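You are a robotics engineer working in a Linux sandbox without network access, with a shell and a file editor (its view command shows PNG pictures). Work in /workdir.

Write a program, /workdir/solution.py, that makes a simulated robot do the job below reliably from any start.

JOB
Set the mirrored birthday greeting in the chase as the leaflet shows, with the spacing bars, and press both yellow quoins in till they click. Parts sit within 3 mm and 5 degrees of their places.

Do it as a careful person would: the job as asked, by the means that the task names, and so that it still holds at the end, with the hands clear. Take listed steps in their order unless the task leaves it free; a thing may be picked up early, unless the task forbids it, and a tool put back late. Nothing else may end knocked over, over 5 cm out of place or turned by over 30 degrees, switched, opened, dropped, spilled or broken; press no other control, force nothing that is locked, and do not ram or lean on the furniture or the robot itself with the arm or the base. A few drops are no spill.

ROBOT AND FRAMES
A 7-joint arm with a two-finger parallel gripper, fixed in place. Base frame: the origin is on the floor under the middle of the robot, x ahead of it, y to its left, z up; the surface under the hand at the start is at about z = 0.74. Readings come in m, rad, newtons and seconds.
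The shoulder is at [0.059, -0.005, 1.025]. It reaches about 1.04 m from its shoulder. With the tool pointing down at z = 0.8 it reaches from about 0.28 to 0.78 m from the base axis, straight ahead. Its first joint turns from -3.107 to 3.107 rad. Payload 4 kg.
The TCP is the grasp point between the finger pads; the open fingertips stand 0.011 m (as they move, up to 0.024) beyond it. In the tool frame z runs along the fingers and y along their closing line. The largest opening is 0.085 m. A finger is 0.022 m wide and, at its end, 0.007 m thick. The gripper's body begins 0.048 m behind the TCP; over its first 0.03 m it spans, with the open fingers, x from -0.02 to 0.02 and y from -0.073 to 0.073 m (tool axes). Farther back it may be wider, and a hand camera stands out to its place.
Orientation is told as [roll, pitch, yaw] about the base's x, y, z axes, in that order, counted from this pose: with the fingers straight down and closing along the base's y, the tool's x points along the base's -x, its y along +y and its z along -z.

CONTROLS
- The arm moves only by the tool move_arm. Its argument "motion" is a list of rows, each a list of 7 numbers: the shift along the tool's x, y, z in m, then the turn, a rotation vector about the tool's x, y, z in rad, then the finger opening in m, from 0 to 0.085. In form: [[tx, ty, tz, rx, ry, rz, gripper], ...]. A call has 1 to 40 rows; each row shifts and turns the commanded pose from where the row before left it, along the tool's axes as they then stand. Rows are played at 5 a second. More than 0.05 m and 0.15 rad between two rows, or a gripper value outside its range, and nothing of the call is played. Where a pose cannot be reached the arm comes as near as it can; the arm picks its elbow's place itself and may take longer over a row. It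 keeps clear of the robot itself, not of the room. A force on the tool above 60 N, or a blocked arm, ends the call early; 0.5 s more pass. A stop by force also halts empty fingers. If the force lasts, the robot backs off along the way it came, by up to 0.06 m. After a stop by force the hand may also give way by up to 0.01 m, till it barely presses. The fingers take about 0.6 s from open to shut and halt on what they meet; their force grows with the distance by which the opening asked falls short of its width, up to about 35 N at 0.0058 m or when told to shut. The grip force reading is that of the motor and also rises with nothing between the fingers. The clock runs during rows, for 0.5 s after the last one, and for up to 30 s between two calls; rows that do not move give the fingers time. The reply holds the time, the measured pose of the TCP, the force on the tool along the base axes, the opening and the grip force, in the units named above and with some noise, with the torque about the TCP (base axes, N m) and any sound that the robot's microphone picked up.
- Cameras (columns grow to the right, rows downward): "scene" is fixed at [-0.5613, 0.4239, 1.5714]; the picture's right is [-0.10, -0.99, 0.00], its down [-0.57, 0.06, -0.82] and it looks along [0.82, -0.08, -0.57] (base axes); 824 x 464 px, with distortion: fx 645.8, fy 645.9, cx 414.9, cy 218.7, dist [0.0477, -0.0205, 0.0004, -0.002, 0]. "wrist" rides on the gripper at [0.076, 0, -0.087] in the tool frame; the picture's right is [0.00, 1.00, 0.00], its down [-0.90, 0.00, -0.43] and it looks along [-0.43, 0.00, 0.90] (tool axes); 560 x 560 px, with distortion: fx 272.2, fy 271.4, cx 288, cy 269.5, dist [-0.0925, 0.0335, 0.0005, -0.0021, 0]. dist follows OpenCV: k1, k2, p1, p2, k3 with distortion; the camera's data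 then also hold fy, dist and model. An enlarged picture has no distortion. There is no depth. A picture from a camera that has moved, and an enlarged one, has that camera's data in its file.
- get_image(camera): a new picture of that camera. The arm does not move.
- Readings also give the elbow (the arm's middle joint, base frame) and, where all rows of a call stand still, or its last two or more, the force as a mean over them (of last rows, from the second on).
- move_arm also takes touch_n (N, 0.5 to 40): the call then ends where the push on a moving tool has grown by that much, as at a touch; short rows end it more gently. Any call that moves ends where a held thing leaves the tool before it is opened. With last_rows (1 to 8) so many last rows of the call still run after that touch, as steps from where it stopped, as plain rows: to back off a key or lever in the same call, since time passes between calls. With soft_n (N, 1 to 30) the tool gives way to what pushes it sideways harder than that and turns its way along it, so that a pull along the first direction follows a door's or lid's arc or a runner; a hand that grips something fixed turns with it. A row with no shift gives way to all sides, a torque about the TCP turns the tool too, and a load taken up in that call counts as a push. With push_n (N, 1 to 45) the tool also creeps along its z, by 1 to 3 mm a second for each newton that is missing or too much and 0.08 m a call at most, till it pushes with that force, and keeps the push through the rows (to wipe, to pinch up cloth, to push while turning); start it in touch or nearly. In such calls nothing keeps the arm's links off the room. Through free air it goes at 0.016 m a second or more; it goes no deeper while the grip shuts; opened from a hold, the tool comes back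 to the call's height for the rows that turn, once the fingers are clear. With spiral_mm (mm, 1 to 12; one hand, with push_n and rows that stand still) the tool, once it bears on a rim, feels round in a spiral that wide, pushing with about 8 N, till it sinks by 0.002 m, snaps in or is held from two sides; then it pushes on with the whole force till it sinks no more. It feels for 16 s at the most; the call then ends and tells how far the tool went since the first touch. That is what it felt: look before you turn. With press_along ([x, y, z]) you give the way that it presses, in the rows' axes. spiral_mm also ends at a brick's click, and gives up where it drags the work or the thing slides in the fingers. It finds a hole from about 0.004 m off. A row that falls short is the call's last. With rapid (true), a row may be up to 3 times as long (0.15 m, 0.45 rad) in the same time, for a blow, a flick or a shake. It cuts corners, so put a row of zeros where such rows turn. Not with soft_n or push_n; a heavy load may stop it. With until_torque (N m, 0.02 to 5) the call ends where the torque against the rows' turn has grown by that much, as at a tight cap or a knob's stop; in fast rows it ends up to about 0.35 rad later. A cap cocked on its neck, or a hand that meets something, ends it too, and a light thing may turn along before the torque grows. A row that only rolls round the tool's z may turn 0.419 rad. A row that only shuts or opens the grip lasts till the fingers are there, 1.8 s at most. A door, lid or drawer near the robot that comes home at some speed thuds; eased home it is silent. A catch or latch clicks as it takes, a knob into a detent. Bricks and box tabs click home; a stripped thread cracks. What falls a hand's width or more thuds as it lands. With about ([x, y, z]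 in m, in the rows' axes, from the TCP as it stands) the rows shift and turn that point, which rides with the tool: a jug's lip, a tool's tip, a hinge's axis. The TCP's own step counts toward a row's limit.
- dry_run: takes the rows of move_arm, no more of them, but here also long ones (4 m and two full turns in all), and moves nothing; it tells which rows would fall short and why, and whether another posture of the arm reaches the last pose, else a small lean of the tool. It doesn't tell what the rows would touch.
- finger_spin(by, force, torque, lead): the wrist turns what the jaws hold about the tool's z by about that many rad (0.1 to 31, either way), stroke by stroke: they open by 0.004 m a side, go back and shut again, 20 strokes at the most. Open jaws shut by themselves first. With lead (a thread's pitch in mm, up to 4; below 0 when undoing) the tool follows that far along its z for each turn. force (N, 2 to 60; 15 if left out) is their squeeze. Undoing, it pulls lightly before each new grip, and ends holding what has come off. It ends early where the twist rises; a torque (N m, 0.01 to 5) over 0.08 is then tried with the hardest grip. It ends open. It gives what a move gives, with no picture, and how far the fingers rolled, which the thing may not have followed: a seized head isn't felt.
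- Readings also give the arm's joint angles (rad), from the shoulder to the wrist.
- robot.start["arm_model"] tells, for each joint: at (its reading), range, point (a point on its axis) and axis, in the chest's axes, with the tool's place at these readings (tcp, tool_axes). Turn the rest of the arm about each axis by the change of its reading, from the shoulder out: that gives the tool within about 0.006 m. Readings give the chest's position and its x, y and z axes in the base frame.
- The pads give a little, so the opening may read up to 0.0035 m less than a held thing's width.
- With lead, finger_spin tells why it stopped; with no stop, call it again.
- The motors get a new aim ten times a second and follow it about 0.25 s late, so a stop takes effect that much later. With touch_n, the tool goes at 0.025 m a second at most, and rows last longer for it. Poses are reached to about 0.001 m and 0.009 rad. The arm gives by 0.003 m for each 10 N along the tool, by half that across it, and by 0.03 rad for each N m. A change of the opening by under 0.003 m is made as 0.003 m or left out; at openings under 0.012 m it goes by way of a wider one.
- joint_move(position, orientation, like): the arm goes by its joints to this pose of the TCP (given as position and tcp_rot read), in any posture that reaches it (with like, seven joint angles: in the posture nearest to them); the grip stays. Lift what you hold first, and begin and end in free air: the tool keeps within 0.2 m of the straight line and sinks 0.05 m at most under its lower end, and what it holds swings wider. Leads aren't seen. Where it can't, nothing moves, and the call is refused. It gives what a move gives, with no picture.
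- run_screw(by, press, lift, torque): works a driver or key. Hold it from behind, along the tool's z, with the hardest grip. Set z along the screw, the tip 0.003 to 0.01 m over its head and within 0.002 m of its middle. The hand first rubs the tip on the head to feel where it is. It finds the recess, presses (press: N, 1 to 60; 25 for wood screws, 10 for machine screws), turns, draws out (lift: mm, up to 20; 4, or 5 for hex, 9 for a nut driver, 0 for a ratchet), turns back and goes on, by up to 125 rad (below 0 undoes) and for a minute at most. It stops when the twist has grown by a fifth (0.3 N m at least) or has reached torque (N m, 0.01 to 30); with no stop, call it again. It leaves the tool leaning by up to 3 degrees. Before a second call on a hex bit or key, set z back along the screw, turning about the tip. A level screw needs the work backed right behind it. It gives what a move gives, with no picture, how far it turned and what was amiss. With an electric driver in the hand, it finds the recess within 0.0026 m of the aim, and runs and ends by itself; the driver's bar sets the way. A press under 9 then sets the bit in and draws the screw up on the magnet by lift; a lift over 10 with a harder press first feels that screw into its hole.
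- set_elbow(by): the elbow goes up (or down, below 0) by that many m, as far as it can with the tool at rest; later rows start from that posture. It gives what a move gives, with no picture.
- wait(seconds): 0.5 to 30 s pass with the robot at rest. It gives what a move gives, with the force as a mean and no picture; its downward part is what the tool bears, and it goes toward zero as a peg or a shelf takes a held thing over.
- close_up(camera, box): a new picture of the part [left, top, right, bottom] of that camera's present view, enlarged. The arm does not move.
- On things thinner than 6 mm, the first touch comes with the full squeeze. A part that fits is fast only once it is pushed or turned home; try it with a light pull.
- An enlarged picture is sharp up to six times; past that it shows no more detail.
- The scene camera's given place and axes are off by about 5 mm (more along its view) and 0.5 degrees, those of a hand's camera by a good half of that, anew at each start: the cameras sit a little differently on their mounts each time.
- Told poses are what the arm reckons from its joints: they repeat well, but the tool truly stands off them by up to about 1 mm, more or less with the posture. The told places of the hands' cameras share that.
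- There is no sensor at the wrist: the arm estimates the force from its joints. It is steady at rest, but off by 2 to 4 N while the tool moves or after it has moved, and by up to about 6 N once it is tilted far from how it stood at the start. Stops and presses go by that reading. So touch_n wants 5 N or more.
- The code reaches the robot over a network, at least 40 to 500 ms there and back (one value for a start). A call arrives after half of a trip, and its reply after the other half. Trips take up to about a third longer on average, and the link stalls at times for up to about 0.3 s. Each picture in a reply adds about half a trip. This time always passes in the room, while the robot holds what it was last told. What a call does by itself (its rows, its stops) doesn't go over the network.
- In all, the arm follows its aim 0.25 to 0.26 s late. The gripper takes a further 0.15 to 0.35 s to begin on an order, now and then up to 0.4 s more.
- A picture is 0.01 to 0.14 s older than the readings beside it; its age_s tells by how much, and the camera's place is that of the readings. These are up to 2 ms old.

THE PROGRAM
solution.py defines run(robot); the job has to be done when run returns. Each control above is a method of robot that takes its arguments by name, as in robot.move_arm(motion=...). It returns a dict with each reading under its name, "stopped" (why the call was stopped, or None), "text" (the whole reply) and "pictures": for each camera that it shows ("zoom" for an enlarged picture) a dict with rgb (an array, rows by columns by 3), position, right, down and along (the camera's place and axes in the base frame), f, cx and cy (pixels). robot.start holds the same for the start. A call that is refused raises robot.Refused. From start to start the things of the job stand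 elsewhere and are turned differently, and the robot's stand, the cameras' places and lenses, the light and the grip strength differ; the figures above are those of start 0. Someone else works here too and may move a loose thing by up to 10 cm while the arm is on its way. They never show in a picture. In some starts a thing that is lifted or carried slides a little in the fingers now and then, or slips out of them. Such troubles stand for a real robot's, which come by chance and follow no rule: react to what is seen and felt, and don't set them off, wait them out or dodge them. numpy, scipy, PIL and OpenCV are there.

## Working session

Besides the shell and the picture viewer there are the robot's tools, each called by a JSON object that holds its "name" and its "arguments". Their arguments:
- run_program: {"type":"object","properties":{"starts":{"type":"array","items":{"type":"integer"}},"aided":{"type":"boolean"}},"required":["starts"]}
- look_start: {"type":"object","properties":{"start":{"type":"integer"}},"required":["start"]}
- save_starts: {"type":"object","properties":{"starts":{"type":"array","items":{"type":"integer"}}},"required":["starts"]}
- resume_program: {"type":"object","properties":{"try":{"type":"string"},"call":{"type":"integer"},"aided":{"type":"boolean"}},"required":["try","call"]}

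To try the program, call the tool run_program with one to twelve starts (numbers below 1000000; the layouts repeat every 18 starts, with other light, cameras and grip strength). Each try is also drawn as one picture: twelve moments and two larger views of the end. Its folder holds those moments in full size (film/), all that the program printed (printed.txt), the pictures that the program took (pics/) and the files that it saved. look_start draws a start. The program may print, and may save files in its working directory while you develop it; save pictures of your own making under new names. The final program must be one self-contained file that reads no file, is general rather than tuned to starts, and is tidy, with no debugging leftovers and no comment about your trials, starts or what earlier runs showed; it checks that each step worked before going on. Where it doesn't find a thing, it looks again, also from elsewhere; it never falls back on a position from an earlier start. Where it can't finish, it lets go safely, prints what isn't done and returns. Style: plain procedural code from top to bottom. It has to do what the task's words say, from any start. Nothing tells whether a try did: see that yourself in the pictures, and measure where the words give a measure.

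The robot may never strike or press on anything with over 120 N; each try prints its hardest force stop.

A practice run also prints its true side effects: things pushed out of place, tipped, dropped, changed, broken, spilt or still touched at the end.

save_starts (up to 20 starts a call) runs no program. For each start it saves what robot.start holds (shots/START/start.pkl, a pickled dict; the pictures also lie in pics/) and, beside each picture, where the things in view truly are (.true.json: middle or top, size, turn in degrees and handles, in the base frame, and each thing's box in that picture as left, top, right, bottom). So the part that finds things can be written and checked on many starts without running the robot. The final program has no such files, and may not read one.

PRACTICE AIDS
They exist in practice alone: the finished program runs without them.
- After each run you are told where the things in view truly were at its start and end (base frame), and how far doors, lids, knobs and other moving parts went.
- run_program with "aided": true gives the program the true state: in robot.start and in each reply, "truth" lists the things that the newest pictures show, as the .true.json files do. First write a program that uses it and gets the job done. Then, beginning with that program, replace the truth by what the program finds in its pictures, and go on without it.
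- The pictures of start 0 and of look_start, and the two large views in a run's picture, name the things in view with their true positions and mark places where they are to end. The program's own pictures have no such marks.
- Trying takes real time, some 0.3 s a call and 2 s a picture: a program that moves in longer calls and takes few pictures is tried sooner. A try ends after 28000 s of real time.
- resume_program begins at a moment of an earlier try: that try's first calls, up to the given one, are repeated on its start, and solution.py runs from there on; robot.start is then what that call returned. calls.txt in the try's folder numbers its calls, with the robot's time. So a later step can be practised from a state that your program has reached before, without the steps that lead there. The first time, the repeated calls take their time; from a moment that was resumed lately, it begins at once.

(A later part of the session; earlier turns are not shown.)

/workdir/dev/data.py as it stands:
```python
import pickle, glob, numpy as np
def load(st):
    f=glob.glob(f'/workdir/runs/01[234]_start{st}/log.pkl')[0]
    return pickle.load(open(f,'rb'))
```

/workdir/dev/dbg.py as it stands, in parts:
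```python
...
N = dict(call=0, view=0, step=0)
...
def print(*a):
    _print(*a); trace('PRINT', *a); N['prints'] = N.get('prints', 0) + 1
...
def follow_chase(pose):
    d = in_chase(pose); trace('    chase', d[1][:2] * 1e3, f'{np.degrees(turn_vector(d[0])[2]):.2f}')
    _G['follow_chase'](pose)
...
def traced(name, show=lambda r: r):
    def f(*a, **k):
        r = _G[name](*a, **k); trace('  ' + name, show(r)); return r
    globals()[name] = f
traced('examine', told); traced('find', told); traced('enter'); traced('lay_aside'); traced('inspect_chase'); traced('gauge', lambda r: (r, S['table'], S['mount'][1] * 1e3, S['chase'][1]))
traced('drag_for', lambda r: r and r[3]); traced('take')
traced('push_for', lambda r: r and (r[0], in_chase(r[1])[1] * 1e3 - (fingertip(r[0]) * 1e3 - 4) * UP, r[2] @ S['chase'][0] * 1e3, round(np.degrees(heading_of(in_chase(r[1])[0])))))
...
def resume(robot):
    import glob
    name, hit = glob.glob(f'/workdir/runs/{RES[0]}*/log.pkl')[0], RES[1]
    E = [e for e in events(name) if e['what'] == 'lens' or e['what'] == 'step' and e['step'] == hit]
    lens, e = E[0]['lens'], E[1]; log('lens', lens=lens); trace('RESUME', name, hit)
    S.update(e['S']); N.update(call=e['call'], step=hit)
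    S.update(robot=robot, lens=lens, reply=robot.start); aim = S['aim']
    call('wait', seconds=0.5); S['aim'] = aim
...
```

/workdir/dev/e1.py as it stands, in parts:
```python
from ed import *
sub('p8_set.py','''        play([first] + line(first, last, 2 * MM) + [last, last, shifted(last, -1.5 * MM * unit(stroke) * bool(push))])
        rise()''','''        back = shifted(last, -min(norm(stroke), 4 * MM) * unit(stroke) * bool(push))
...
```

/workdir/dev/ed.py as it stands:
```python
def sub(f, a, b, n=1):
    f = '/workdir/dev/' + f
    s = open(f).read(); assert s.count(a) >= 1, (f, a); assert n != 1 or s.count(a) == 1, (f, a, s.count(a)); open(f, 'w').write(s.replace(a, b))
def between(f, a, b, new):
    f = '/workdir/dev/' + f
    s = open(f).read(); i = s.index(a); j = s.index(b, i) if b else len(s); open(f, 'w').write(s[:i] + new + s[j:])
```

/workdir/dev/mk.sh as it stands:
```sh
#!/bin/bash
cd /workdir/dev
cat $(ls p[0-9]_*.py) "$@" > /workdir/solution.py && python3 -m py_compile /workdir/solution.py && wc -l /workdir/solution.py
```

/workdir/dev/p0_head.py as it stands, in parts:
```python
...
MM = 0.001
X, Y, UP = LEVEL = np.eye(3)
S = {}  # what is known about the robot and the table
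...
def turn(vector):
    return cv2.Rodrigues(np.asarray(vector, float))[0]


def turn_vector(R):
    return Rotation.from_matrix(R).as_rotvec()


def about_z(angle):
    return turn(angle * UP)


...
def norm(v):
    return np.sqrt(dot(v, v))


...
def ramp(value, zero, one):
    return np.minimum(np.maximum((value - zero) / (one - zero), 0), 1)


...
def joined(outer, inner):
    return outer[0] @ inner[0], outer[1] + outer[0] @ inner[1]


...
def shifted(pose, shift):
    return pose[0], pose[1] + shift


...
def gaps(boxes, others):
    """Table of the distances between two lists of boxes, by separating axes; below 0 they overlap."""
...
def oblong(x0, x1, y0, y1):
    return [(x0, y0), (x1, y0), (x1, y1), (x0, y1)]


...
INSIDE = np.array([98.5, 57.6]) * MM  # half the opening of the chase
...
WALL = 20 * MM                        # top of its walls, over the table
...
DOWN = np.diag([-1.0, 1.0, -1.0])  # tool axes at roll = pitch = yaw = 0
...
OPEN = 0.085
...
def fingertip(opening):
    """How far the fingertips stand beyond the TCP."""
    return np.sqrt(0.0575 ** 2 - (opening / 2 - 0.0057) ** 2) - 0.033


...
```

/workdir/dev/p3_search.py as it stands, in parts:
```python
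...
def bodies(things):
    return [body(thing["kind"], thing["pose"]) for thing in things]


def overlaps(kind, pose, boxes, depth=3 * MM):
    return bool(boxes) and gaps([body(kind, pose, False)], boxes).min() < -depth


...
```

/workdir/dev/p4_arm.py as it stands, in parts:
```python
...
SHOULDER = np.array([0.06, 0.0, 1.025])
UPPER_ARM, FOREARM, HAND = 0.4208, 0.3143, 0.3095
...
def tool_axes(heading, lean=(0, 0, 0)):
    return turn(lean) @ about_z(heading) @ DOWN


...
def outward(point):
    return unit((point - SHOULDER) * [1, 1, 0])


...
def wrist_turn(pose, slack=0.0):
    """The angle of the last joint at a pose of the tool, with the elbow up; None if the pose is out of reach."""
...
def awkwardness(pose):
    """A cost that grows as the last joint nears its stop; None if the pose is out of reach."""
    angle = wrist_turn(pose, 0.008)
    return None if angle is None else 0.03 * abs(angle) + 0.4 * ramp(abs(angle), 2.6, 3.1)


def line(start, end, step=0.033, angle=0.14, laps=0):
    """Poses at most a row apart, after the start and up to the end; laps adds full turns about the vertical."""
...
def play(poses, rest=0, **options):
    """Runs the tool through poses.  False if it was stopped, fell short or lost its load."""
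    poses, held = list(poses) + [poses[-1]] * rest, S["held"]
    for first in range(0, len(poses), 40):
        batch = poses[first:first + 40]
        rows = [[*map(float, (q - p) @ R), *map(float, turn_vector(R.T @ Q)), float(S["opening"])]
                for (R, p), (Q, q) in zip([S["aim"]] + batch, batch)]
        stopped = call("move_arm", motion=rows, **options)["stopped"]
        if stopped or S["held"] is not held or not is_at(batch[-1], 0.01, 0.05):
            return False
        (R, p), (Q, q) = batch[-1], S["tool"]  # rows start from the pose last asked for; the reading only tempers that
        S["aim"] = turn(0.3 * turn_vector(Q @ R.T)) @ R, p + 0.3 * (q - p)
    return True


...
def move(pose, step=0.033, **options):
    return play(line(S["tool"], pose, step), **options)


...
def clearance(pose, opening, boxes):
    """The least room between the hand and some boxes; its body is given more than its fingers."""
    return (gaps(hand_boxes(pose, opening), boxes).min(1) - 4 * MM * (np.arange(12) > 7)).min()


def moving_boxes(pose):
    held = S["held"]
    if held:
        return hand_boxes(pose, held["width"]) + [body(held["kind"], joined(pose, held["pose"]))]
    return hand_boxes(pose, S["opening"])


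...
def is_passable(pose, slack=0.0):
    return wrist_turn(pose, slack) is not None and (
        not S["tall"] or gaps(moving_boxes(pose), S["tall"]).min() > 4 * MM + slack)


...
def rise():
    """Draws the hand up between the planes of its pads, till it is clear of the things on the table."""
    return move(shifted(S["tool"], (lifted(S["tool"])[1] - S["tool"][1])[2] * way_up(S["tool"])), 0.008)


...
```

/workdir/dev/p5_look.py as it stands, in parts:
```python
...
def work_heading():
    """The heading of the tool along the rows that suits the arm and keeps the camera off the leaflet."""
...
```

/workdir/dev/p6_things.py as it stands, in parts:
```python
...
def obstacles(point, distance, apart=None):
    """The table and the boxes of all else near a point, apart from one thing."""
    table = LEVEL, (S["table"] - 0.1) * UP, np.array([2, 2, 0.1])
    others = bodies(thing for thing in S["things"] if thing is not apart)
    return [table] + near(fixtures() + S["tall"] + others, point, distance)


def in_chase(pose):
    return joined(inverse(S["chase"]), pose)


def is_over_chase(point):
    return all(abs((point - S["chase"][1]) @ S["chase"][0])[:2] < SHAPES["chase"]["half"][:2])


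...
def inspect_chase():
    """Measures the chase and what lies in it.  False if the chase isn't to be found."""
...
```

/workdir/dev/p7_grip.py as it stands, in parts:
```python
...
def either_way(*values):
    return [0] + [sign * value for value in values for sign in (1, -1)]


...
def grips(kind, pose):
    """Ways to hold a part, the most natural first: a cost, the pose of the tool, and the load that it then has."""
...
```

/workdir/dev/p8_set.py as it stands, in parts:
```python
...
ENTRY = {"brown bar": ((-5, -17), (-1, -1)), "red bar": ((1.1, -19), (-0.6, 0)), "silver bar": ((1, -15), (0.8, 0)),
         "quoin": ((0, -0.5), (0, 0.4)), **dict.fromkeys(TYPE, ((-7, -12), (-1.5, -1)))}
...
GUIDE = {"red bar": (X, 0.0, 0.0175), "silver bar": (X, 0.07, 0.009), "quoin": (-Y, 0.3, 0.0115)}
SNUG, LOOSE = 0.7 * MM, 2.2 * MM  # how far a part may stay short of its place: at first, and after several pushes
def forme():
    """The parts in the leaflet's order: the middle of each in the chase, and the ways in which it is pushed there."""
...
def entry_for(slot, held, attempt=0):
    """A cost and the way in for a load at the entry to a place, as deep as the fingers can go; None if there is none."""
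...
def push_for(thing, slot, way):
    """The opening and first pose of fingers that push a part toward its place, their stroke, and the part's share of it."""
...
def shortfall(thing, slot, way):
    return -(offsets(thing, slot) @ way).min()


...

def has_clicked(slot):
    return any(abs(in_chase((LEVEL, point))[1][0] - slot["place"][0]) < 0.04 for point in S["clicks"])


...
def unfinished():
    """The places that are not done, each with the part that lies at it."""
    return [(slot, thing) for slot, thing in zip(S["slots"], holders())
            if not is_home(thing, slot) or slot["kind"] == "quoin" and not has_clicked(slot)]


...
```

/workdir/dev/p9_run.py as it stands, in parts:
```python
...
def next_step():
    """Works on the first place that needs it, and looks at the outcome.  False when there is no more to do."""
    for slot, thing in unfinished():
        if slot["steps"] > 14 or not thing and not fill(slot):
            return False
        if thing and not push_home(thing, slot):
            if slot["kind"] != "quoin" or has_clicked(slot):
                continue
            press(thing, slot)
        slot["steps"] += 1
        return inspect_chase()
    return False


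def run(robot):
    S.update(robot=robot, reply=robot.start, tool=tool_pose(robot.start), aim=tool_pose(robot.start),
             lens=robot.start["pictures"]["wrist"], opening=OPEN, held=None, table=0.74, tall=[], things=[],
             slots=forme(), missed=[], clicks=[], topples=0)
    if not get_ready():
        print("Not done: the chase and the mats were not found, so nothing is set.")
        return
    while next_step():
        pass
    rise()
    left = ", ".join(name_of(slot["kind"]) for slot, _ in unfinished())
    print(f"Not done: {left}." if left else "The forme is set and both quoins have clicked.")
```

View /workdir/runs/024_start39/film.png

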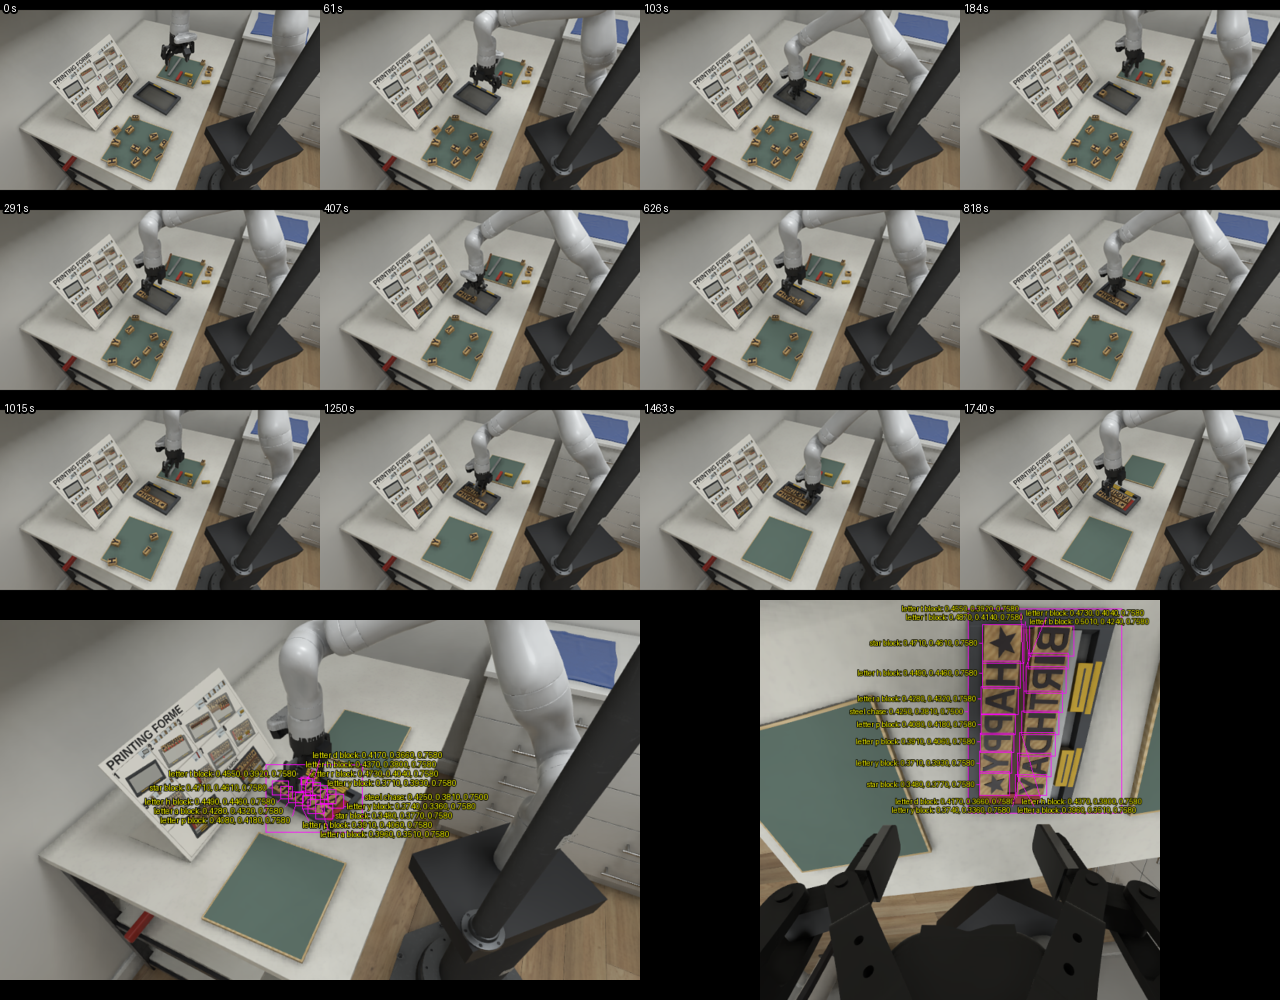

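```bash
cd /workdir/dev && cat t11.py | head -40; ls /workdir/shots | tr '\n' ' '
```

```text
# offline planning test
exec(open('/workdir/dev/off.py').read())
def desc(g):
    pose,opening,held=g; l=lean_of(pose[0]); grip=inverse(held['pose']); tip=grip[1]+grip[0][:,2]*fingertip(held['width'])
    return f"lean{np.degrees(norm(l)):.0f} w{held['width']*1e3:.0f}+{(opening-held['width'])*1e3:.0f} tip{np.round(tip*1e3).astype(int)}"
for st in map(int,sys.argv[1:]):
    D=pickle.load(open(f'old/things{st}.pkl','rb')); S.update(D); S.update(table=.74,slots=forme(),missed=[],clicks=[],topples=0,held=None,opening=OPEN,tool=(tool_axes(0),S['chase'][1]+.1*UP))
    S['chase']=(S['chase'][0],S['chase'][1]*[1,1,0]+.75*UP)
    _,T=load(st)[0][2:4]
    for t in S['things']:   # trust truth for upright ones
        for u in T[1:]:
            if norm(t['pose'][1]-u['centre'])<.008 and u['tilt']<2 and truth_kind(u) in TYPE:
                t['kind']=truth_kind(u); t['pose']=(about_z(np.radians(u['yaw'])),np.array(u['centre'])-.001*UP)
    out=[]; t0=time.time()
    for slot in S['slots']:
        k=slot['kind']; c=[t for t in loose_things() if t['kind']==k]
        if c:
            t=best_of(c); t1=time.time(); turns=turns_left(k,t['pose'][0]); spots=free_spots([])
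            g=not turns and best_grip(t,lambda h: entry_for(slot,h))
            if g:
                e=entry_for(slot,g[2])
                if k not in TYPE or norm(lean_of(g[0][0]))>.5 or g[1]-g[2]['width']<.01: out.append(f"{k[:3]}:{desc(g)} drop{(bottom(body(k,joined(e[1][-1],g[2]['pose']),False))-.746)*1e3:.1f}")
            else:
                for left in range(max(turns-1,0),turns+1):
                    g=best_grip(t,lambda h: rest_for(h,left,spots))
                    if g: break
                out.append(f"{k[:3]}:STAGE {turns}>{left} {desc(g) if g else 'NONE'} r{norm((t['pose'][1]-SHOULDER)[:2]):.2f} "+(f"rest lean{np.degrees(norm(lean_of(rest_for(g[2],left,spots)[1][0]))):.0f} c{rest_for(g[2],left,spots)[0]:.2f}" if g else ''))
            if time.time()-t1>2: out.append('%s %.0fs'%(k,time.time()-t1))
            S['things']=[x for x in S['things'] if x is not t]
        new=dict(kind=k,merit=.9,pose=joined(S['chase'],(LEVEL,slot['place']+[*np.array(ENTRY[k][0])*MM,0]))); S['things'].append(new)
        for way in slot['ways']:
          for _ in range(3):
            if shortfall(new,slot,way)<SNUG: break
            p=push_for(new,slot,way)
            if not p or st==18 and k in ('I','Y','brown bar','red bar','silver bar'): out.append(f"push {k}{way[:2]} "+(f"o{p[0]} {(in_chase(p[1])[1]-(fingertip(p[0])-.004)*UP)*1e3} h{np.degrees(heading_of(in_chase(p[1])[0])):.0f} g{p[3]*1e3:.0f}" if p else 'NONE'))
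            R,c=in_chase(new['pose']); c=c+way*(p[3] if p else shortfall(new,slot,way)); new['pose']=joined(S['chase'],(R,c))
    print(st,'%.0fs'%(time.time()-t0),' | '.join(out),flush=True)
0 1 10 11 12 13 14 15 16 17 2 3 4 5 6 7 8 9 
```

```bash
cd /workdir/dev && cat > e2.py <<'EOF'
from ed import *
sub('p4_arm.py','''        S["aim"] = turn(0.3 * turn_vector(Q @ R.T)) @ R, p + 0.3 * (q - p)''','''        trust = 0.3 + 0.7 * ramp(norm(q - p), 1.5 * MM, 3 * MM)
        S["aim"] = turn(trust * turn_vector(Q @ R.T)) @ R, p + trust * (q - p)''')
sub('p8_set.py','''def has_clicked(slot):''','''def is_handy(chase):
    """Whether the hand can work all over a chase that lies so, and lean out over the marked wall with a quoin."""
    R, centre = chase
    heading, lean = np.arctan2(R[1, 0], R[0, 0]), GUIDE["quoin"][1] * R[:, 0]
    work = [(corner, 0 * lean) for corner in oblong(-0.105, 0.09, -0.05, 0.045)] + [((x, -0.057), lean) for x in (-0.046, 0.046)]
    return all(any(is_passable((tool_axes(heading + spin, leaning), centre + R @ [*point, height]), 0.009) for spin in (0, np.pi))
               for (point, leaning), height in product(work, (0.025, 0.06)))


def draw_chase():
    """Slides a chase that lies out of easy reach to the nearest handy spot, with the fingertips on its leading wall."""
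    R, centre = S["chase"]
    boxes = S["mats"] + S["tall"] + bodies(thing for thing in S["things"] if not is_over_chase(thing["pose"][1]))
    for distance, angle in product(np.arange(0.02, 0.125, 0.01), either_way(*np.arange(0.3, 3.1, 0.3))):
        way = about_z(angle) @ -outward(centre)
        if not all(is_handy(shifted(S["chase"], (distance - spare) * way)) for spare in (0, 0.012)) or any(
                overlaps("chase", shifted(S["chase"], share * distance * way), boxes, MM) for share in (0.5, 1)):
            continue
        wall = centre + way / (abs(way @ R[:, :2]) / (INSIDE + 0.01)).max() + (WALL / 2 + fingertip(0) + 3 * MM) * UP
        if reach_down((tool_axes(work_heading()), wall), 0):
            move(shifted(S["tool"], -8 * MM * UP), MM, touch_n=6)
            move(shifted(S["tool"], distance * way), 4 * MM, push_n=25)
            rise()
            follow_chase(shifted(S["chase"], distance * way))
        return True
    return False


def has_clicked(slot):''')
sub('p9_run.py','''    for slot, thing in unfinished():
        if slot["steps"]''','''    if unfinished() and S["draws"] < 4 and not is_handy(S["chase"]) and draw_chase():
        S["draws"] += 1
        return inspect_chase()
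    for slot, thing in unfinished():
        if slot["steps"]''')
sub('p9_run.py','topples=0)','topples=0, draws=0)')
sub('dbg.py',"S.update(e['S']); N.update","S.update(draws=0); S.update(e['S']); N.update")
sub('dbg.py',"traced('take')","traced('take'); traced('draw_chase')")
EOF
python3 e2.py && cat > t20.py <<'EOF'
exec(open('/workdir/dev/off.py').read())
rng=np.random.default_rng(0)
for st in range(18,36):
    D=pickle.load(open(f'old/things{st}.pkl','rb')); S.update(D); S.update(table=.74,held=None,opening=OPEN)
    C=(S['chase'][0],S['chase'][1]*[1,1,0]+.75*UP); S['chase']=C
    boxes=S['mats']+S['tall']+bodies(S['things']); n=bad=fixed=0; ds=[]
    h=is_handy(C); margin=[d for d in np.arange(0,.15,.005) if not is_handy(shifted(C,d*outward(C[1])))][:1]
    def reach_down(pose,o): global REACH; REACH=awkwardness(pose) is not None and is_passable(pose); return False
    for k in range(60):
        c=shifted(C,rng.uniform(.04,.1)*about_z(rng.uniform(0,7))[0])
        if overlaps('chase',c,boxes,0): continue
        n+=1
        if not is_handy(c):
            bad+=1; S['chase']=c
            if bad<5: t0=time.time(); r=draw_chase(); ds.append((r,r and REACH,round(time.time()-t0,1)))
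    print(st,'r %.2f'%norm((C[1]-SHOULDER)[:2]),h,margin,'free',n,'unhandy',bad,ds,flush=True)
EOF
python3 t20.py
```

```text
18 r 0.57 True [np.float64(0.04)] free 40 unhandy 19 [(True, np.True_, 0.0), (True, np.True_, 0.0), (True, np.True_, 0.0), (True, np.True_, 0.0)]
19 r 0.46 True [np.float64(0.035)] free 32 unhandy 20 [(True, np.True_, 0.0), (True, np.True_, 0.1), (True, np.True_, 0.1), (True, np.True_, 0.0)]
20 r 0.56 True [np.float64(0.055)] free 26 unhandy 5 [(True, np.True_, 0.0), (True, np.True_, 0.0), (True, np.True_, 0.1), (True, np.True_, 0.1)]
21 r 0.53 True [np.float64(0.05)] free 31 unhandy 1 [(True, np.True_, 0.0)]
22 r 0.59 True [np.float64(0.015)] free 53 unhandy 16 [(True, np.True_, 0.1), (True, np.True_, 0.0), (True, np.True_, 0.1), (True, np.True_, 0.0)]
23 r 0.64 True [np.float64(0.015)] free 25 unhandy 25 [(True, np.True_, 0.1), (True, np.True_, 0.1), (False, False, 0.4), (False, False, 0.4)]
24 r 0.48 True [np.float64(0.025)] free 11 unhandy 9 [(True, np.True_, 0.0), (True, np.True_, 0.0), (True, np.True_, 0.0), (True, np.True_, 0.1)]
25 r 0.44 False [np.float64(0.0)] free 22 unhandy 22 [(False, False, 0.2), (False, False, 0.4), (False, False, 0.4), (False, False, 0.3)]
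26 r 0.55 False [np.float64(0.0)] free 10 unhandy 0 []
27 r 0.53 False [np.float64(0.0)] free 15 unhandy 15 [(False, False, 0.3), (False, False, 0.4), (False, False, 0.3), (False, False, 0.3)]
28 r 0.47 False [np.float64(0.0)] free 29 unhandy 29 [(False, False, 0.3), (False, False, 0.4), (False, False, 0.3), (False, False, 0.4)]
29 r 0.57 False [np.float64(0.0)] free 14 unhandy 13 [(False, False, 0.4), (False, False, 0.4), (True, np.True_, 0.0), (False, False, 0.4)]
30 r 0.52 True [np.float64(0.07)] free 40 unhandy 1 [(True, np.True_, 0.0)]
31 r 0.58 False [np.float64(0.0)] free 25 unhandy 25 [(False, False, 0.4), (False, False, 0.3), (False, False, 0.4), (False, False, 0.4)]
32 r 0.57 True [np.float64(0.035)] free 47 unhandy 19 [(True, np.True_, 0.0), (True, np.True_, 0.0), (True, np.True_, 0.0), (True, np.True_, 0.0)]
33 r 0.46 True [np.float64(0.03)] free 14 unhandy 13 [(True, np.True_, 0.0), (True, np.True_, 0.1), (True, np.True_, 0.1), (True, np.True_, 0.1)]
34 r 0.54 True [np.float64(0.05)] free 41 unhandy 0 []
35 r 0.56 False [np.float64(0.0)] free 8 unhandy 7 [(False, False, 0.4), (False, False, 0.4), (False, False, 0.4), (False, False, 0.4)]
```

```bash
cd /workdir/dev && cat > t21.py <<'EOF'
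exec(open('/workdir/dev/off.py').read())
for st in range(18,36):
    D=pickle.load(open(f'old/things{st}.pkl','rb')); S.update(D); S.update(table=.74,held=None,opening=0.016)
    C=(S['chase'][0],S['chase'][1]*[1,1,0]+.75*UP); R,centre=C
    heading, lean = np.arctan2(R[1, 0], R[0, 0]), GUIDE["quoin"][1] * R[:, 0]
    work = [(corner, 0 * lean) for corner in oblong(-0.105, 0.09, -0.05, 0.045)] + [((x, -0.057), lean) for x in (-0.046, 0.046)]
    o=[]
    for (p,l),h in product(work,(0.025,0.06)):
        P=[(tool_axes(heading + spin, l), centre + R @ [*p, h]) for spin in (0,np.pi)]
        reach=wrist_turn(P[0],.009) is not None; g=max(gaps(moving_boxes(q),S['tall']).min() for q in P)
        w=P[0][1]-HAND*P[0][0][:,2]-SHOULDER
        if not reach or g<.02: o.append(f'{np.round(p,2)} h{h} reach {reach} d{norm(w):.3f} gap {g*1e3:.0f}')
    print(st,'ywall·out %.2f'%(-R[:,1]@outward(centre)),' | '.join(o))
EOF
python3 t21.py
```

```text
18 ywall·out 0.02 
19 ywall·out -0.13 
20 ywall·out -0.38 
21 ywall·out -0.20 
22 ywall·out -0.28 
23 ywall·out -0.99 
24 ywall·out -0.42 
25 ywall·out -0.99 [-0.05 -0.06] h0.025 reach False d0.289 gap 210 | [-0.05 -0.06] h0.06 reach False d0.296 gap 227 | [ 0.05 -0.06] h0.025 reach False d0.309 gap 224 | [ 0.05 -0.06] h0.06 reach False d0.316 gap 242
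26 ywall·out 0.90 [ 0.05 -0.06] h0.025 reach True d0.703 gap 15
27 ywall·out -1.00 [-0.05 -0.06] h0.025 reach False d0.383 gap 182 | [-0.05 -0.06] h0.06 reach False d0.389 gap 200 | [ 0.05 -0.06] h0.025 reach False d0.383 gap 160 | [ 0.05 -0.06] h0.06 reach False d0.388 gap 177
28 ywall·out -1.00 [-0.05 -0.06] h0.025 reach False d0.325 gap 190 | [-0.05 -0.06] h0.06 reach False d0.332 gap 208 | [ 0.05 -0.06] h0.025 reach False d0.332 gap 205 | [ 0.05 -0.06] h0.06 reach False d0.339 gap 222
29 ywall·out -0.97 [-0.05 -0.06] h0.025 reach False d0.416 gap 185 | [-0.05 -0.06] h0.06 reach False d0.421 gap 203 | [ 0.05 -0.06] h0.025 reach False d0.447 gap 180
30 ywall·out 0.41 
31 ywall·out -0.99 [-0.05 -0.06] h0.025 reach False d0.451 gap 159 | [ 0.05 -0.06] h0.025 reach False d0.431 gap 153 | [ 0.05 -0.06] h0.06 reach False d0.437 gap 170
32 ywall·out -0.14 
33 ywall·out 0.70 
34 ywall·out 0.37 
35 ywall·out -0.99 [-0.05 -0.06] h0.025 reach False d0.410 gap 218 | [-0.05 -0.06] h0.06 reach False d0.415 gap 236 | [ 0.05 -0.06] h0.025 reach False d0.425 gap 201 | [ 0.05 -0.06] h0.06 reach False d0.430 gap 219
```

```bash
cd /workdir/dev && cat > e3.py <<'EOF'
from ed import *
sub('p8_set.py','''GUIDE["quoin"][1] * R[:, 0]
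''','''GUIDE["quoin"][1] * R[:, 0] * (R[:, 1] @ outward(centre) < 0)
''')
sub('p8_set.py','''and lean out over the marked wall with a quoin."""''','''and lean out over a far wall with a quoin."""''')
EOF
python3 e3.py && cat > t20.py <<'EOF'
exec(open('/workdir/dev/off.py').read())
rng=np.random.default_rng(0)
def workable(c):
    S.update(chase=c,slots=forme(),things=[],held=None,missed=[]); bad=[]
    for slot in S['slots']:
        k=slot['kind']
        if k not in 'PYHATDRI':
            G=[h for cost,_,h in grips(k,(LEVEL,np.zeros(3))) if not h['askew'] and cost<.9]
            if not any(entry_for(slot,h) for h in G): bad.append(k)
        new=dict(kind=k,merit=.9,pose=joined(c,(LEVEL,slot['place']+[*np.array(ENTRY[k][0])*MM,0]))); S['things'].append(new)
        for way in slot['ways']:
          for _ in range(3):
            if shortfall(new,slot,way)<SNUG: break
            p=k not in 'PHATDRI' and push_for(new,slot,way)
            if p is None and k!='silver bar': bad.append(f'push {k}{int(way[1])}')
            R,q=in_chase(new['pose']); q=q+way*(p[3] if p else shortfall(new,slot,way)); new['pose']=joined(c,(R,q))
    return bad
for st in map(int,sys.argv[1:]):
    D=pickle.load(open(f'old/things{st}.pkl','rb')); S.update(D); S.update(table=.74,held=None,opening=OPEN)
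    C=(S['chase'][0],S['chase'][1]*[1,1,0]+.75*UP); S['chase']=C
    boxes=S['mats']+S['tall']+bodies(S['things']); n=bad=0; ds=[]
    h=is_handy(C); w0=workable(C)
    def reach_down(pose,o): return True
    def move(*a,**k): pass
    rise=move; S['tool']=(DOWN,UP)
    for k in range(60):
        c=shifted(C,rng.uniform(.05,.1)*about_z(rng.uniform(0,7))[0])
        if overlaps('chase',c,boxes,0) or n>=4: continue
        n+=1; S['chase']=c; S['things']=D['things']
        if not is_handy(c):
            r=draw_chase(); ds.append(('drawn',r,round(norm(S['chase'][1]-c[1]),2),workable(S['chase'])))
        else: ds.append(workable(c))
    print(st,'r %.2f'%norm((C[1]-SHOULDER)[:2]),h,w0,'|',*ds,flush=True)
EOF
python3 t20.py 18 19 20 21 22 23 24 25 26 & python3 t20.py 27 28 29 30 31 32 33 34 35 > /tmp/o2; wait; cat /tmp/o2
```

```text
18 r 0.57 True [] | [] ('drawn', True, np.float64(0.02), []) ('drawn', True, np.float64(0.05), []) ('drawn', True, np.float64(0.06), [])
19 r 0.46 True [] | ('drawn', True, np.float64(0.04), []) [] [] ('drawn', True, np.float64(0.05), [])
20 r 0.56 True [] | [] [] [] []
21 r 0.53 True [] | [] [] [] []
22 r 0.59 True [] | [] [] ('drawn', True, np.float64(0.05), []) []
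23 r 0.64 True [] | ('drawn', True, np.float64(0.04), []) [] [] ('drawn', True, np.float64(0.06), [])
24 r 0.48 True [] | ('drawn', True, np.float64(0.02), []) ('drawn', True, np.float64(0.04), []) ('drawn', True, np.float64(0.07), []) ('drawn', True, np.float64(0.07), [])
25 r 0.44 True [] | ('drawn', True, np.float64(0.04), ['push red bar1']) [] [] []
26 r 0.55 False [] | [] [] [] []
27 r 0.53 True [] | [] ('drawn', True, np.float64(0.02), []) [] ('drawn', True, np.float64(0.02), [])
28 r 0.47 True [] | [] [] [] []
29 r 0.57 True [] | [] [] ('drawn', True, np.float64(0.03), []) []
30 r 0.52 True [] | [] [] [] []
31 r 0.58 True [] | [] [] [] []
32 r 0.57 True [] | ('drawn', True, np.float64(0.03), []) ('drawn', True, np.float64(0.02), []) [] []
33 r 0.46 True [] | ('drawn', True, np.float64(0.07), []) ('drawn', True, np.float64(0.04), []) ('drawn', True, np.float64(0.04), []) ('drawn', True, np.float64(0.06), [])
34 r 0.54 True [] | [] [] [] []
35 r 0.56 True [] | [] [] ('drawn', True, np.float64(0.02), []) []
```

```bash
cd /workdir/dev && cat > e4.py <<'EOF'
from ed import *
between('p8_set.py','''    return all(any(is_passable((tool_axes(heading + spin''','def draw_chase','''    return all(any(wrist_turn(pose, 0.009) is not None and all(clearance(pose, 0.02, [box]) > 0 for box in S["tall"])
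                   for spin in (0, np.pi) for pose in [(tool_axes(heading + spin, leaning), centre + R @ [*point, height])])
               for (point, leaning), height in product(work, (0.025, 0.06)))


''')
EOF
python3 e4.py && cat > j.py <<'EOF'
RES = ('023_start36', 1)
def BODY(robot):
    global is_handy
    print(is_handy(S['chase'])); start = S['chase'][1].copy(); plain = is_handy
    is_handy = lambda c: plain(c) and norm(c[1] - start) > 0.055
    print(draw_chase(), inspect_chase(), S['chase'][1] - start)
EOF
./mk.sh dbg.py j.py
```

```text
1834 /workdir/solution.py
```

{"name": "resume_program", "arguments": {"try": "023_start36", "call": 88}}

```text
start 36: the program ran to its end; ended at 241 s after 18 calls; force stops 0; side effects: none; picture: runs/025_start36/film.png
truly, at the start (base frame, m): steel chase middle [0.548, 0.291, 0.75], turned -151.0 degrees; star block middle [0.733, -0.144, 0.752], turned 148.0 degrees; letter h block middle [0.305, 0.55, 0.761], turned -32.0 degrees; letter a block middle [0.257, 0.374, 0.757], turned 6.0 degrees; letter p block middle [0.217, 0.527, 0.761], turned 13.0 degrees; letter p block middle [0.616, 0.016, 0.757], turned -176.0 degrees; letter y block middle [0.346, 0.439, 0.761], turned 148.0 degrees; star block middle [0.435, 0.407, 0.761], turned -79.0 degrees; letter b block middle [0.414, 0.486, 0.761], turned -25.0 degrees; letter i block middle [0.185, 0.426, 0.746], turned 41.0 degrees; letter r block middle [0.775, -0.07, 0.758], turned 3.0 degrees; letter t block middle [0.292, 0.46, 0.761], turned -66.0 degrees; letter h block middle [0.366, 0.62, 0.761], turned 60.0 degrees; letter d block middle [0.825, 0.005, 0.761], turned 51.0 degrees; letter a block middle [0.4, 0.54,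 0.761], turned 140.0 degrees; letter y block middle [0.499, 0.509, 0.757], turned 175.0 degrees
truly, at the end (base frame, m): steel chase middle [0.605, 0.324, 0.75], turned -152.0 degrees; star block middle [0.733, -0.144, 0.752], turned 148.0 degrees; letter h block middle [0.305, 0.55, 0.761], turned -32.0 degrees; letter a block middle [0.257, 0.374, 0.757], turned 6.0 degrees; letter p block middle [0.217, 0.527, 0.761], turned 13.0 degrees; letter p block middle [0.616, 0.016, 0.757], turned -176.0 degrees; letter y block middle [0.346, 0.439, 0.761], turned 148.0 degrees; star block middle [0.609, 0.084, 0.761], turned 180.0 degrees; letter b block middle [0.414, 0.486, 0.761], turned -25.0 degrees; letter i block middle [0.185, 0.426, 0.746], turned 41.0 degrees; letter r block middle [0.775, -0.07, 0.758], turned 3.0 degrees; letter t block middle [0.292, 0.46, 0.761], turned -66.0 degrees; letter h block middle [0.366, 0.62, 0.761], turned 60.0 degrees; letter d block middle [0.825, 0.005, 0.761], turned 51.0 degrees; letter a block middle [0.4, 0.54, 0.761], turned 140.0 degrees; letter y block middle [0.499, 0.509, 0.757], turned 175.0 degrees
False
True True [ 0.  0. -0.]
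steps 1 calls 106 views 6 cpu 2
```

```bash
cd /workdir/dev && cut -c1-220 /workdir/runs/025_start36/trace.txt
```

```text
RESUME /workdir/runs/023_start36/log.pkl 1
       89 wait 0 t 206.7 p [530.6 367.7 912.5] F [0.6, 1.6, -0.9] w 0.0851 j [ 0.16 -0.09]  
PRINT False
       90 move 8 t 209.1 p [109.    5.2  50. ] F [0.2, 1.7, -1.6] w 0.0 j [0.16 0.08]  
       91 move 5 touch_n=7 t 210.8 p [108.4   5.5  36.6] F [1.1, 1.0, 0.1] w 0.0 j [0.15 0.08]  
       92 move 9 touch_n=6 t 213.2 p [108.2   5.8  34.1] F [0.5, 1.8, -0.1] w 0.0 j [0.15 0.09] stopped in row 8: the force on the tool changed by as much as was aske 
       93 move 18 push_n=25 t 217.5 p [468.  239.6 764.5] F [13.4, 9.9, 24.5] w 0.0 j [0.13 0.11]  
       94 move 7 t 219.7 p [454.9 232.2 797.3] F [-0.5, 2.0, -2.4] w 0.0 j [0.14 0.09]  
    chase [69.94  2.98] 0.00
  draw_chase True
       95 move 10 t 222.4 p [540.8 199.5 912.2] F [0.5, 0.3, -1.0] w 0.0851 j [0.16 0.18]  
       97 move 10 t 225.5 p [469.8 331.5 912.2] F [0.4, 0.1, -1.1] w 0.0851 j [ 0.14 -0.12]  
       99 move 14 t 229.4 p [ 596.   159.8 1112.5] F [-1.3, 1.6, -2.2] w 0.0851 j [0.18 0.3 ]  
       101 move 14 t 233.3 p [ 458.3  393.1 1112.5] F [0.8, 0.2, -1.2] w 0.0851 j [ 0.13 -0.2 ]  
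    chase [-70.33  -3.12] -0.03
       103 move 14 t 237.8 p [601.3 235.6 913.2] F [0.9, 1.7, -0.8] w 0.0851 j [0.16 0.16]  
       105 move 10 t 240.9 p [530.8 368.6 913.2] F [0.4, 0.6, -0.1] w 0.0851 j [ 0.15 -0.1 ]  
    chase [ 0.29 -0.01] 0.01
    revise [4, 5] 0.27 0.2s 20 > 20 
  inspect_chase True
PRINT True True [ 0.  0. -0.]
PRINT steps 1 calls 106 views 6 cpu 2
```

```bash
cd /workdir/dev && cat > e5.py <<'EOF'
from ed import *
between('p8_set.py','def draw_chase','def has_clicked','''def draw_chase():
    """Slides a chase that lies out of easy reach to the nearest handy spot, with the fingers inside its leading wall."""
    R, centre = S["chase"]
    boxes = S["mats"] + S["tall"] + bodies(thing for thing in S["things"] if not is_over_chase(thing["pose"][1]))
    for distance, angle in product(np.arange(0.02, 0.125, 0.01), either_way(*np.arange(0.3, 3.1, 0.3))):
        way = about_z(angle) @ -outward(centre)
        inside = centre + way / (abs(way @ R[:, :2]) / (INSIDE - 0.015)).max()
        first = tool_axes(work_heading()), inside + (fingertip(0) + 2 * MM) * UP
        if (all(is_handy(shifted(S["chase"], (distance - spare) * way)) for spare in (0, 0.012))
                and not any(overlaps("chase", shifted(S["chase"], share * distance * way), boxes, MM) for share in (0.5, 1))
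                and clearance(first, 0, obstacles(inside, 0.2)) > MM):
            if reach_down(first, 0):
                last = shifted(first, (distance + 4 * MM) * way)
                play(line(first, last, 4 * MM) + [last, shifted(last, -4 * MM * way)], touch_n=25)
                rise()
                follow_chase(shifted(S["chase"], distance * way))
            return True
    return False


''')
EOF
python3 e5.py && ./mk.sh dbg.py j.py
```

```text
1835 /workdir/solution.py
```

{"name": "resume_program", "arguments": {"try": "023_start36", "call": 88}}

```text
start 36: the program ran to its end; ended at 238 s after 17 calls; force stops 0; side effects: none; picture: runs/026_start36/film.png
truly, at the start (base frame, m): steel chase middle [0.548, 0.291, 0.75], turned -151.0 degrees; star block middle [0.733, -0.144, 0.752], turned 148.0 degrees; letter h block middle [0.305, 0.55, 0.761], turned -32.0 degrees; letter a block middle [0.257, 0.374, 0.757], turned 6.0 degrees; letter p block middle [0.217, 0.527, 0.761], turned 13.0 degrees; letter p block middle [0.616, 0.016, 0.757], turned -176.0 degrees; letter y block middle [0.346, 0.439, 0.761], turned 148.0 degrees; star block middle [0.435, 0.407, 0.761], turned -79.0 degrees; letter b block middle [0.414, 0.486, 0.761], turned -25.0 degrees; letter i block middle [0.185, 0.426, 0.746], turned 41.0 degrees; letter r block middle [0.775, -0.07, 0.758], turned 3.0 degrees; letter t block middle [0.292, 0.46, 0.761], turned -66.0 degrees; letter h block middle [0.366, 0.62, 0.761], turned 60.0 degrees; letter d block middle [0.825, 0.005, 0.761], turned 51.0 degrees; letter a block middle [0.4, 0.54, 0.761], turned 140.0 degrees; letter y block middle [0.499, 0.509, 0.757], turned 175.0 degrees
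truly, at the end (base frame, m): steel chase middle [0.583, 0.311, 0.75], turned -152.0 degrees; star block middle [0.733, -0.144, 0.752], turned 148.0 degrees; letter h block middle [0.305, 0.55, 0.761], turned -32.0 degrees; letter a block middle [0.257, 0.374, 0.757], turned 6.0 degrees; letter p block middle [0.217, 0.527, 0.761], turned 13.0 degrees; letter p block middle [0.616, 0.016, 0.757], turned -176.0 degrees; letter y block middle [0.346, 0.439, 0.761], turned 148.0 degrees; star block middle [0.609, 0.084, 0.761], turned 180.0 degrees; letter b block middle [0.414, 0.486, 0.761], turned -25.0 degrees; letter i block middle [0.185, 0.426, 0.746], turned 41.0 degrees; letter r block middle [0.775, -0.07, 0.758], turned 3.0 degrees; letter t block middle [0.292, 0.46, 0.761], turned -66.0 degrees; letter h block middle [0.366, 0.62, 0.761], turned 60.0 degrees; letter d block middle [0.825, 0.005, 0.761], turned 51.0 degrees; letter a block middle [0.4, 0.54, 0.761], turned 140.0 degrees; letter y block middle [0.499, 0.509, 0.757], turned 175.0 degrees
False
True True [-0.02 -0.01 -0.  ]
steps 1 calls 105 views 6 cpu 2
```

```bash
cd /workdir/dev && cut -c1-220 /workdir/runs/026_start36/trace.txt
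```

```text
RESUME /workdir/runs/023_start36/log.pkl 1
       89 wait 0 t 206.7 p [530.7 367.8 912.5] F [0.7, 1.5, -0.9] w 0.0851 j [ 0.16 -0.09]  
PRINT False
       90 move 7 t 209.0 p [83.8  4.3 49.8] F [0.8, 0.4, -1.5] w 0.0 j [0.15 0.07]  
       91 move 8 touch_n=7 t 211.3 p [83.9  3.5 25.2] F [0.2, 0.5, -0.1] w 0.0 j [0.15 0.08]  
       92 move 21 touch_n=25 t 214.3 p [110.3   5.2  30.2] F [0.8, 1.9, -1.1] w 0.0 j [0.14 0.08] stopped in row 12: the force on the tool changed by as much as was ask 
       93 move 5 t 216.1 p [110.    5.4  65.4] F [-0.5, 0.4, -2.7] w 0.0 j [0.15 0.07]  
    chase [69.94  2.98] 0.00
  draw_chase True
       94 move 9 t 219.4 p [541.2 199.6 913.4] F [0.0, 0.3, -1.5] w 0.0851 j [0.16 0.18]  
       96 move 10 t 222.5 p [469.9 332.7 912.6] F [-0.6, -0.7, -2.3] w 0.0851 j [ 0.13 -0.12]  
       98 move 14 t 226.4 p [ 596.6  160.4 1112.9] F [-0.2, 0.2, -1.4] w 0.0851 j [0.18 0.3 ]  
       100 move 14 t 230.3 p [ 458.5  392.4 1113.8] F [0.8, -0.6, -0.6] w 0.0851 j [ 0.13 -0.2 ]  
    chase [-44.93  -2.18] -0.12
       102 move 14 t 234.8 p [578.8 222.7 912.7] F [0.2, 1.9, -0.6] w 0.0851 j [0.16 0.17]  
       104 move 10 t 237.9 p [508.6 355.5 913.2] F [0.8, 1.1, -0.7] w 0.0851 j [ 0.14 -0.1 ]  
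    chase [ 0.19 -0.14] 0.00
    revise [4, 5] 0.27 0.3s 20 > 20 
  inspect_chase True
PRINT True True [-0.02 -0.01 -0.  ]
PRINT steps 1 calls 105 views 6 cpu 2
```

```bash
cd /workdir/runs/026_start36 && ls film pics; tail -22 calls.txt | cut -c1-260
```

```text
film:
00_205s.png
01_205s.png
02_216s.png
03_216s.png
04_216s.png
05_216s.png
06_230s.png
07_230s.png
08_230s.png
09_230s.png
10_238s.png
11_238s.png

pics:
113_zoom.json
113_zoom.png
121_zoom.json
121_zoom.png
123_zoom.json
123_zoom.png
125_zoom.json
125_zoom.png
128_zoom.json
128_zoom.png
130_zoom.json
130_zoom.png
132_zoom.json
132_zoom.png
84 197.5 s close_up
85 201.9 s move_arm
86 202.2 s close_up
87 205.1 s move_arm
88 205.3 s close_up
89 206.7 s wait
90 209.0 s move_arm
91 211.3 s move_arm
92 214.3 s move_arm
93 216.1 s move_arm
94 219.4 s move_arm
95 219.6 s close_up
96 222.5 s move_arm
97 222.7 s close_up
98 226.4 s move_arm
99 226.7 s close_up
100 230.3 s move_arm
101 230.6 s close_up
102 234.8 s move_arm
103 235.1 s close_up
104 237.9 s move_arm
105 238.2 s close_up
```

View /workdir/runs/026_start36/film.png

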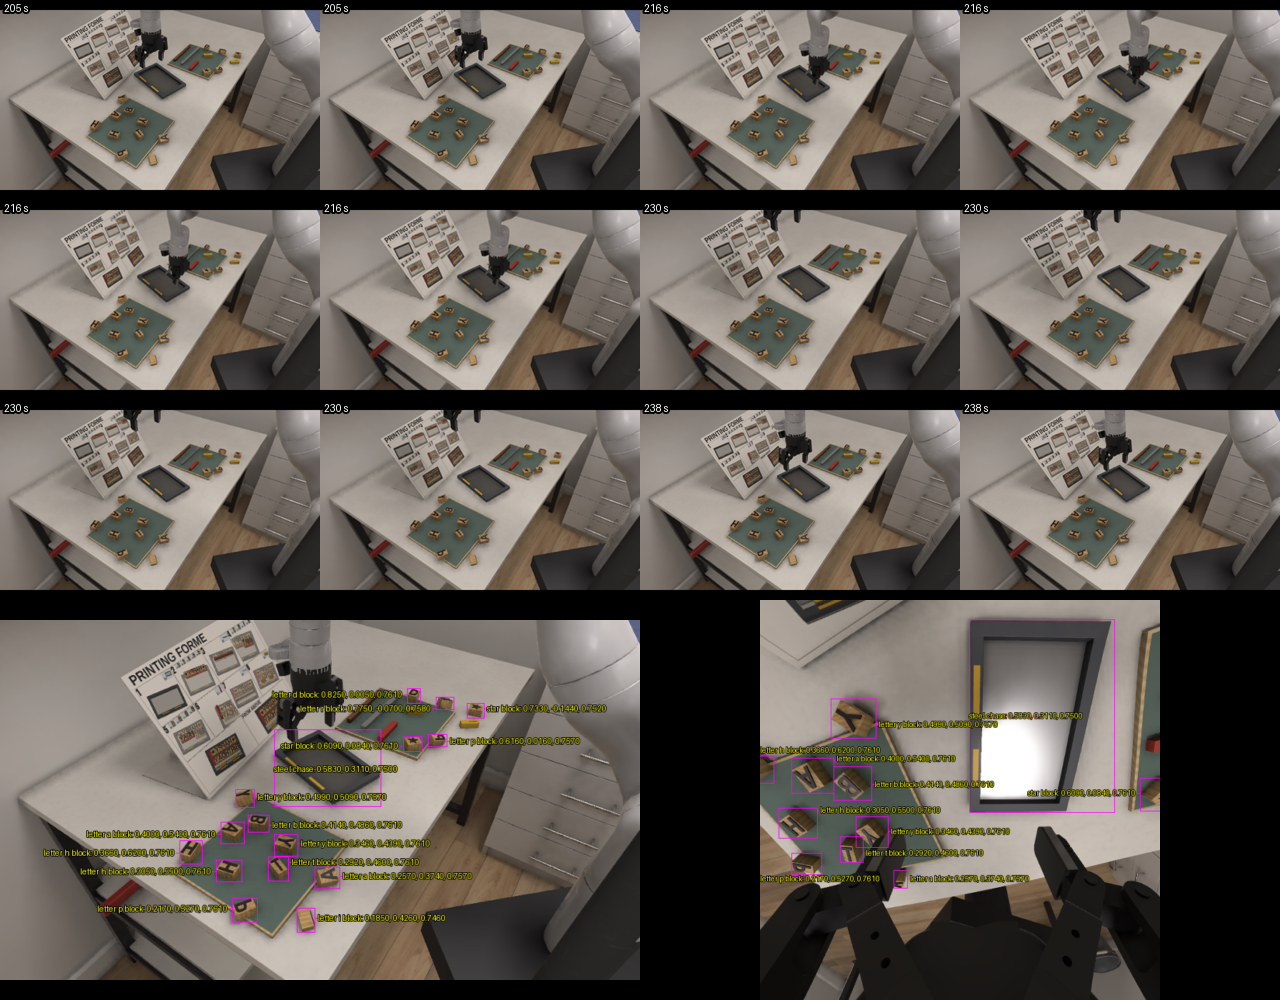

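```bash
cd /workdir/dev && cat > j.py <<'EOF'
RES = ('023_start36', 1)
def BODY(robot):
    R, centre = S['chase']; start = centre.copy()
    way = -outward(centre)
    inside = centre + way / (abs(way @ R[:, :2]) / (INSIDE - 0.015)).max()
    first = tool_axes(work_heading()), inside + (fingertip(0) + 0 * MM) * UP
    reach_down(first, 0)
    for k in range(1, 9):
        play(line(S['aim'], shifted(first, k * 0.01 * way + k * 0.0006 * UP), 3.4 * MM), touch_n=30)
    rise(); inspect_chase(); print(S['chase'][1] - start)
EOF
./mk.sh dbg.py j.py
```

```text
1839 /workdir/solution.py
```

{"name": "resume_program", "arguments": {"try": "023_start36", "call": 88}}

```text
start 36: the program ran to its end; ended at 247 s after 24 calls; force stops 0; side effects: none; picture: runs/027_start36/film.png
truly, at the start (base frame, m): steel chase middle [0.548, 0.291, 0.75], turned -151.0 degrees; star block middle [0.733, -0.144, 0.752], turned 148.0 degrees; letter h block middle [0.305, 0.55, 0.761], turned -32.0 degrees; letter a block middle [0.257, 0.374, 0.757], turned 6.0 degrees; letter p block middle [0.217, 0.527, 0.761], turned 13.0 degrees; letter p block middle [0.616, 0.016, 0.757], turned -176.0 degrees; letter y block middle [0.346, 0.439, 0.761], turned 148.0 degrees; star block middle [0.435, 0.407, 0.761], turned -79.0 degrees; letter b block middle [0.414, 0.486, 0.761], turned -25.0 degrees; letter i block middle [0.185, 0.426, 0.746], turned 41.0 degrees; letter r block middle [0.775, -0.07, 0.758], turned 3.0 degrees; letter t block middle [0.292, 0.46, 0.761], turned -66.0 degrees; letter h block middle [0.366, 0.62, 0.761], turned 60.0 degrees; letter d block middle [0.825, 0.005, 0.761], turned 51.0 degrees; letter a block middle [0.4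, 0.54, 0.761], turned 140.0 degrees; letter y block middle [0.499, 0.509, 0.757], turned 175.0 degrees
truly, at the end (base frame, m): steel chase middle [0.536, 0.285, 0.75], turned -152.0 degrees; star block middle [0.733, -0.144, 0.752], turned 148.0 degrees; letter h block middle [0.305, 0.55, 0.761], turned -32.0 degrees; letter a block middle [0.257, 0.374, 0.757], turned 6.0 degrees; letter p block middle [0.217, 0.527, 0.761], turned 13.0 degrees; letter p block middle [0.616, 0.016, 0.757], turned -176.0 degrees; letter y block middle [0.346, 0.439, 0.761], turned 148.0 degrees; star block middle [0.609, 0.084, 0.761], turned 180.0 degrees; letter b block middle [0.414, 0.486, 0.761], turned -25.0 degrees; letter i block middle [0.185, 0.426, 0.746], turned 41.0 degrees; letter r block middle [0.775, -0.07, 0.758], turned 3.0 degrees; letter t block middle [0.292, 0.46, 0.761], turned -66.0 degrees; letter h block middle [0.366, 0.62, 0.761], turned 60.0 degrees; letter d block middle [0.825, 0.005, 0.761], turned 51.0 degrees; letter a block middle [0.4, 0.54, 0.761], turned 140.0 degrees; letter y block middle [0.499, 0.509, 0.757], turned 175.0 degrees
[-0.07 -0.04 -0.  ]
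steps 1 calls 112 views 6 cpu 2
```

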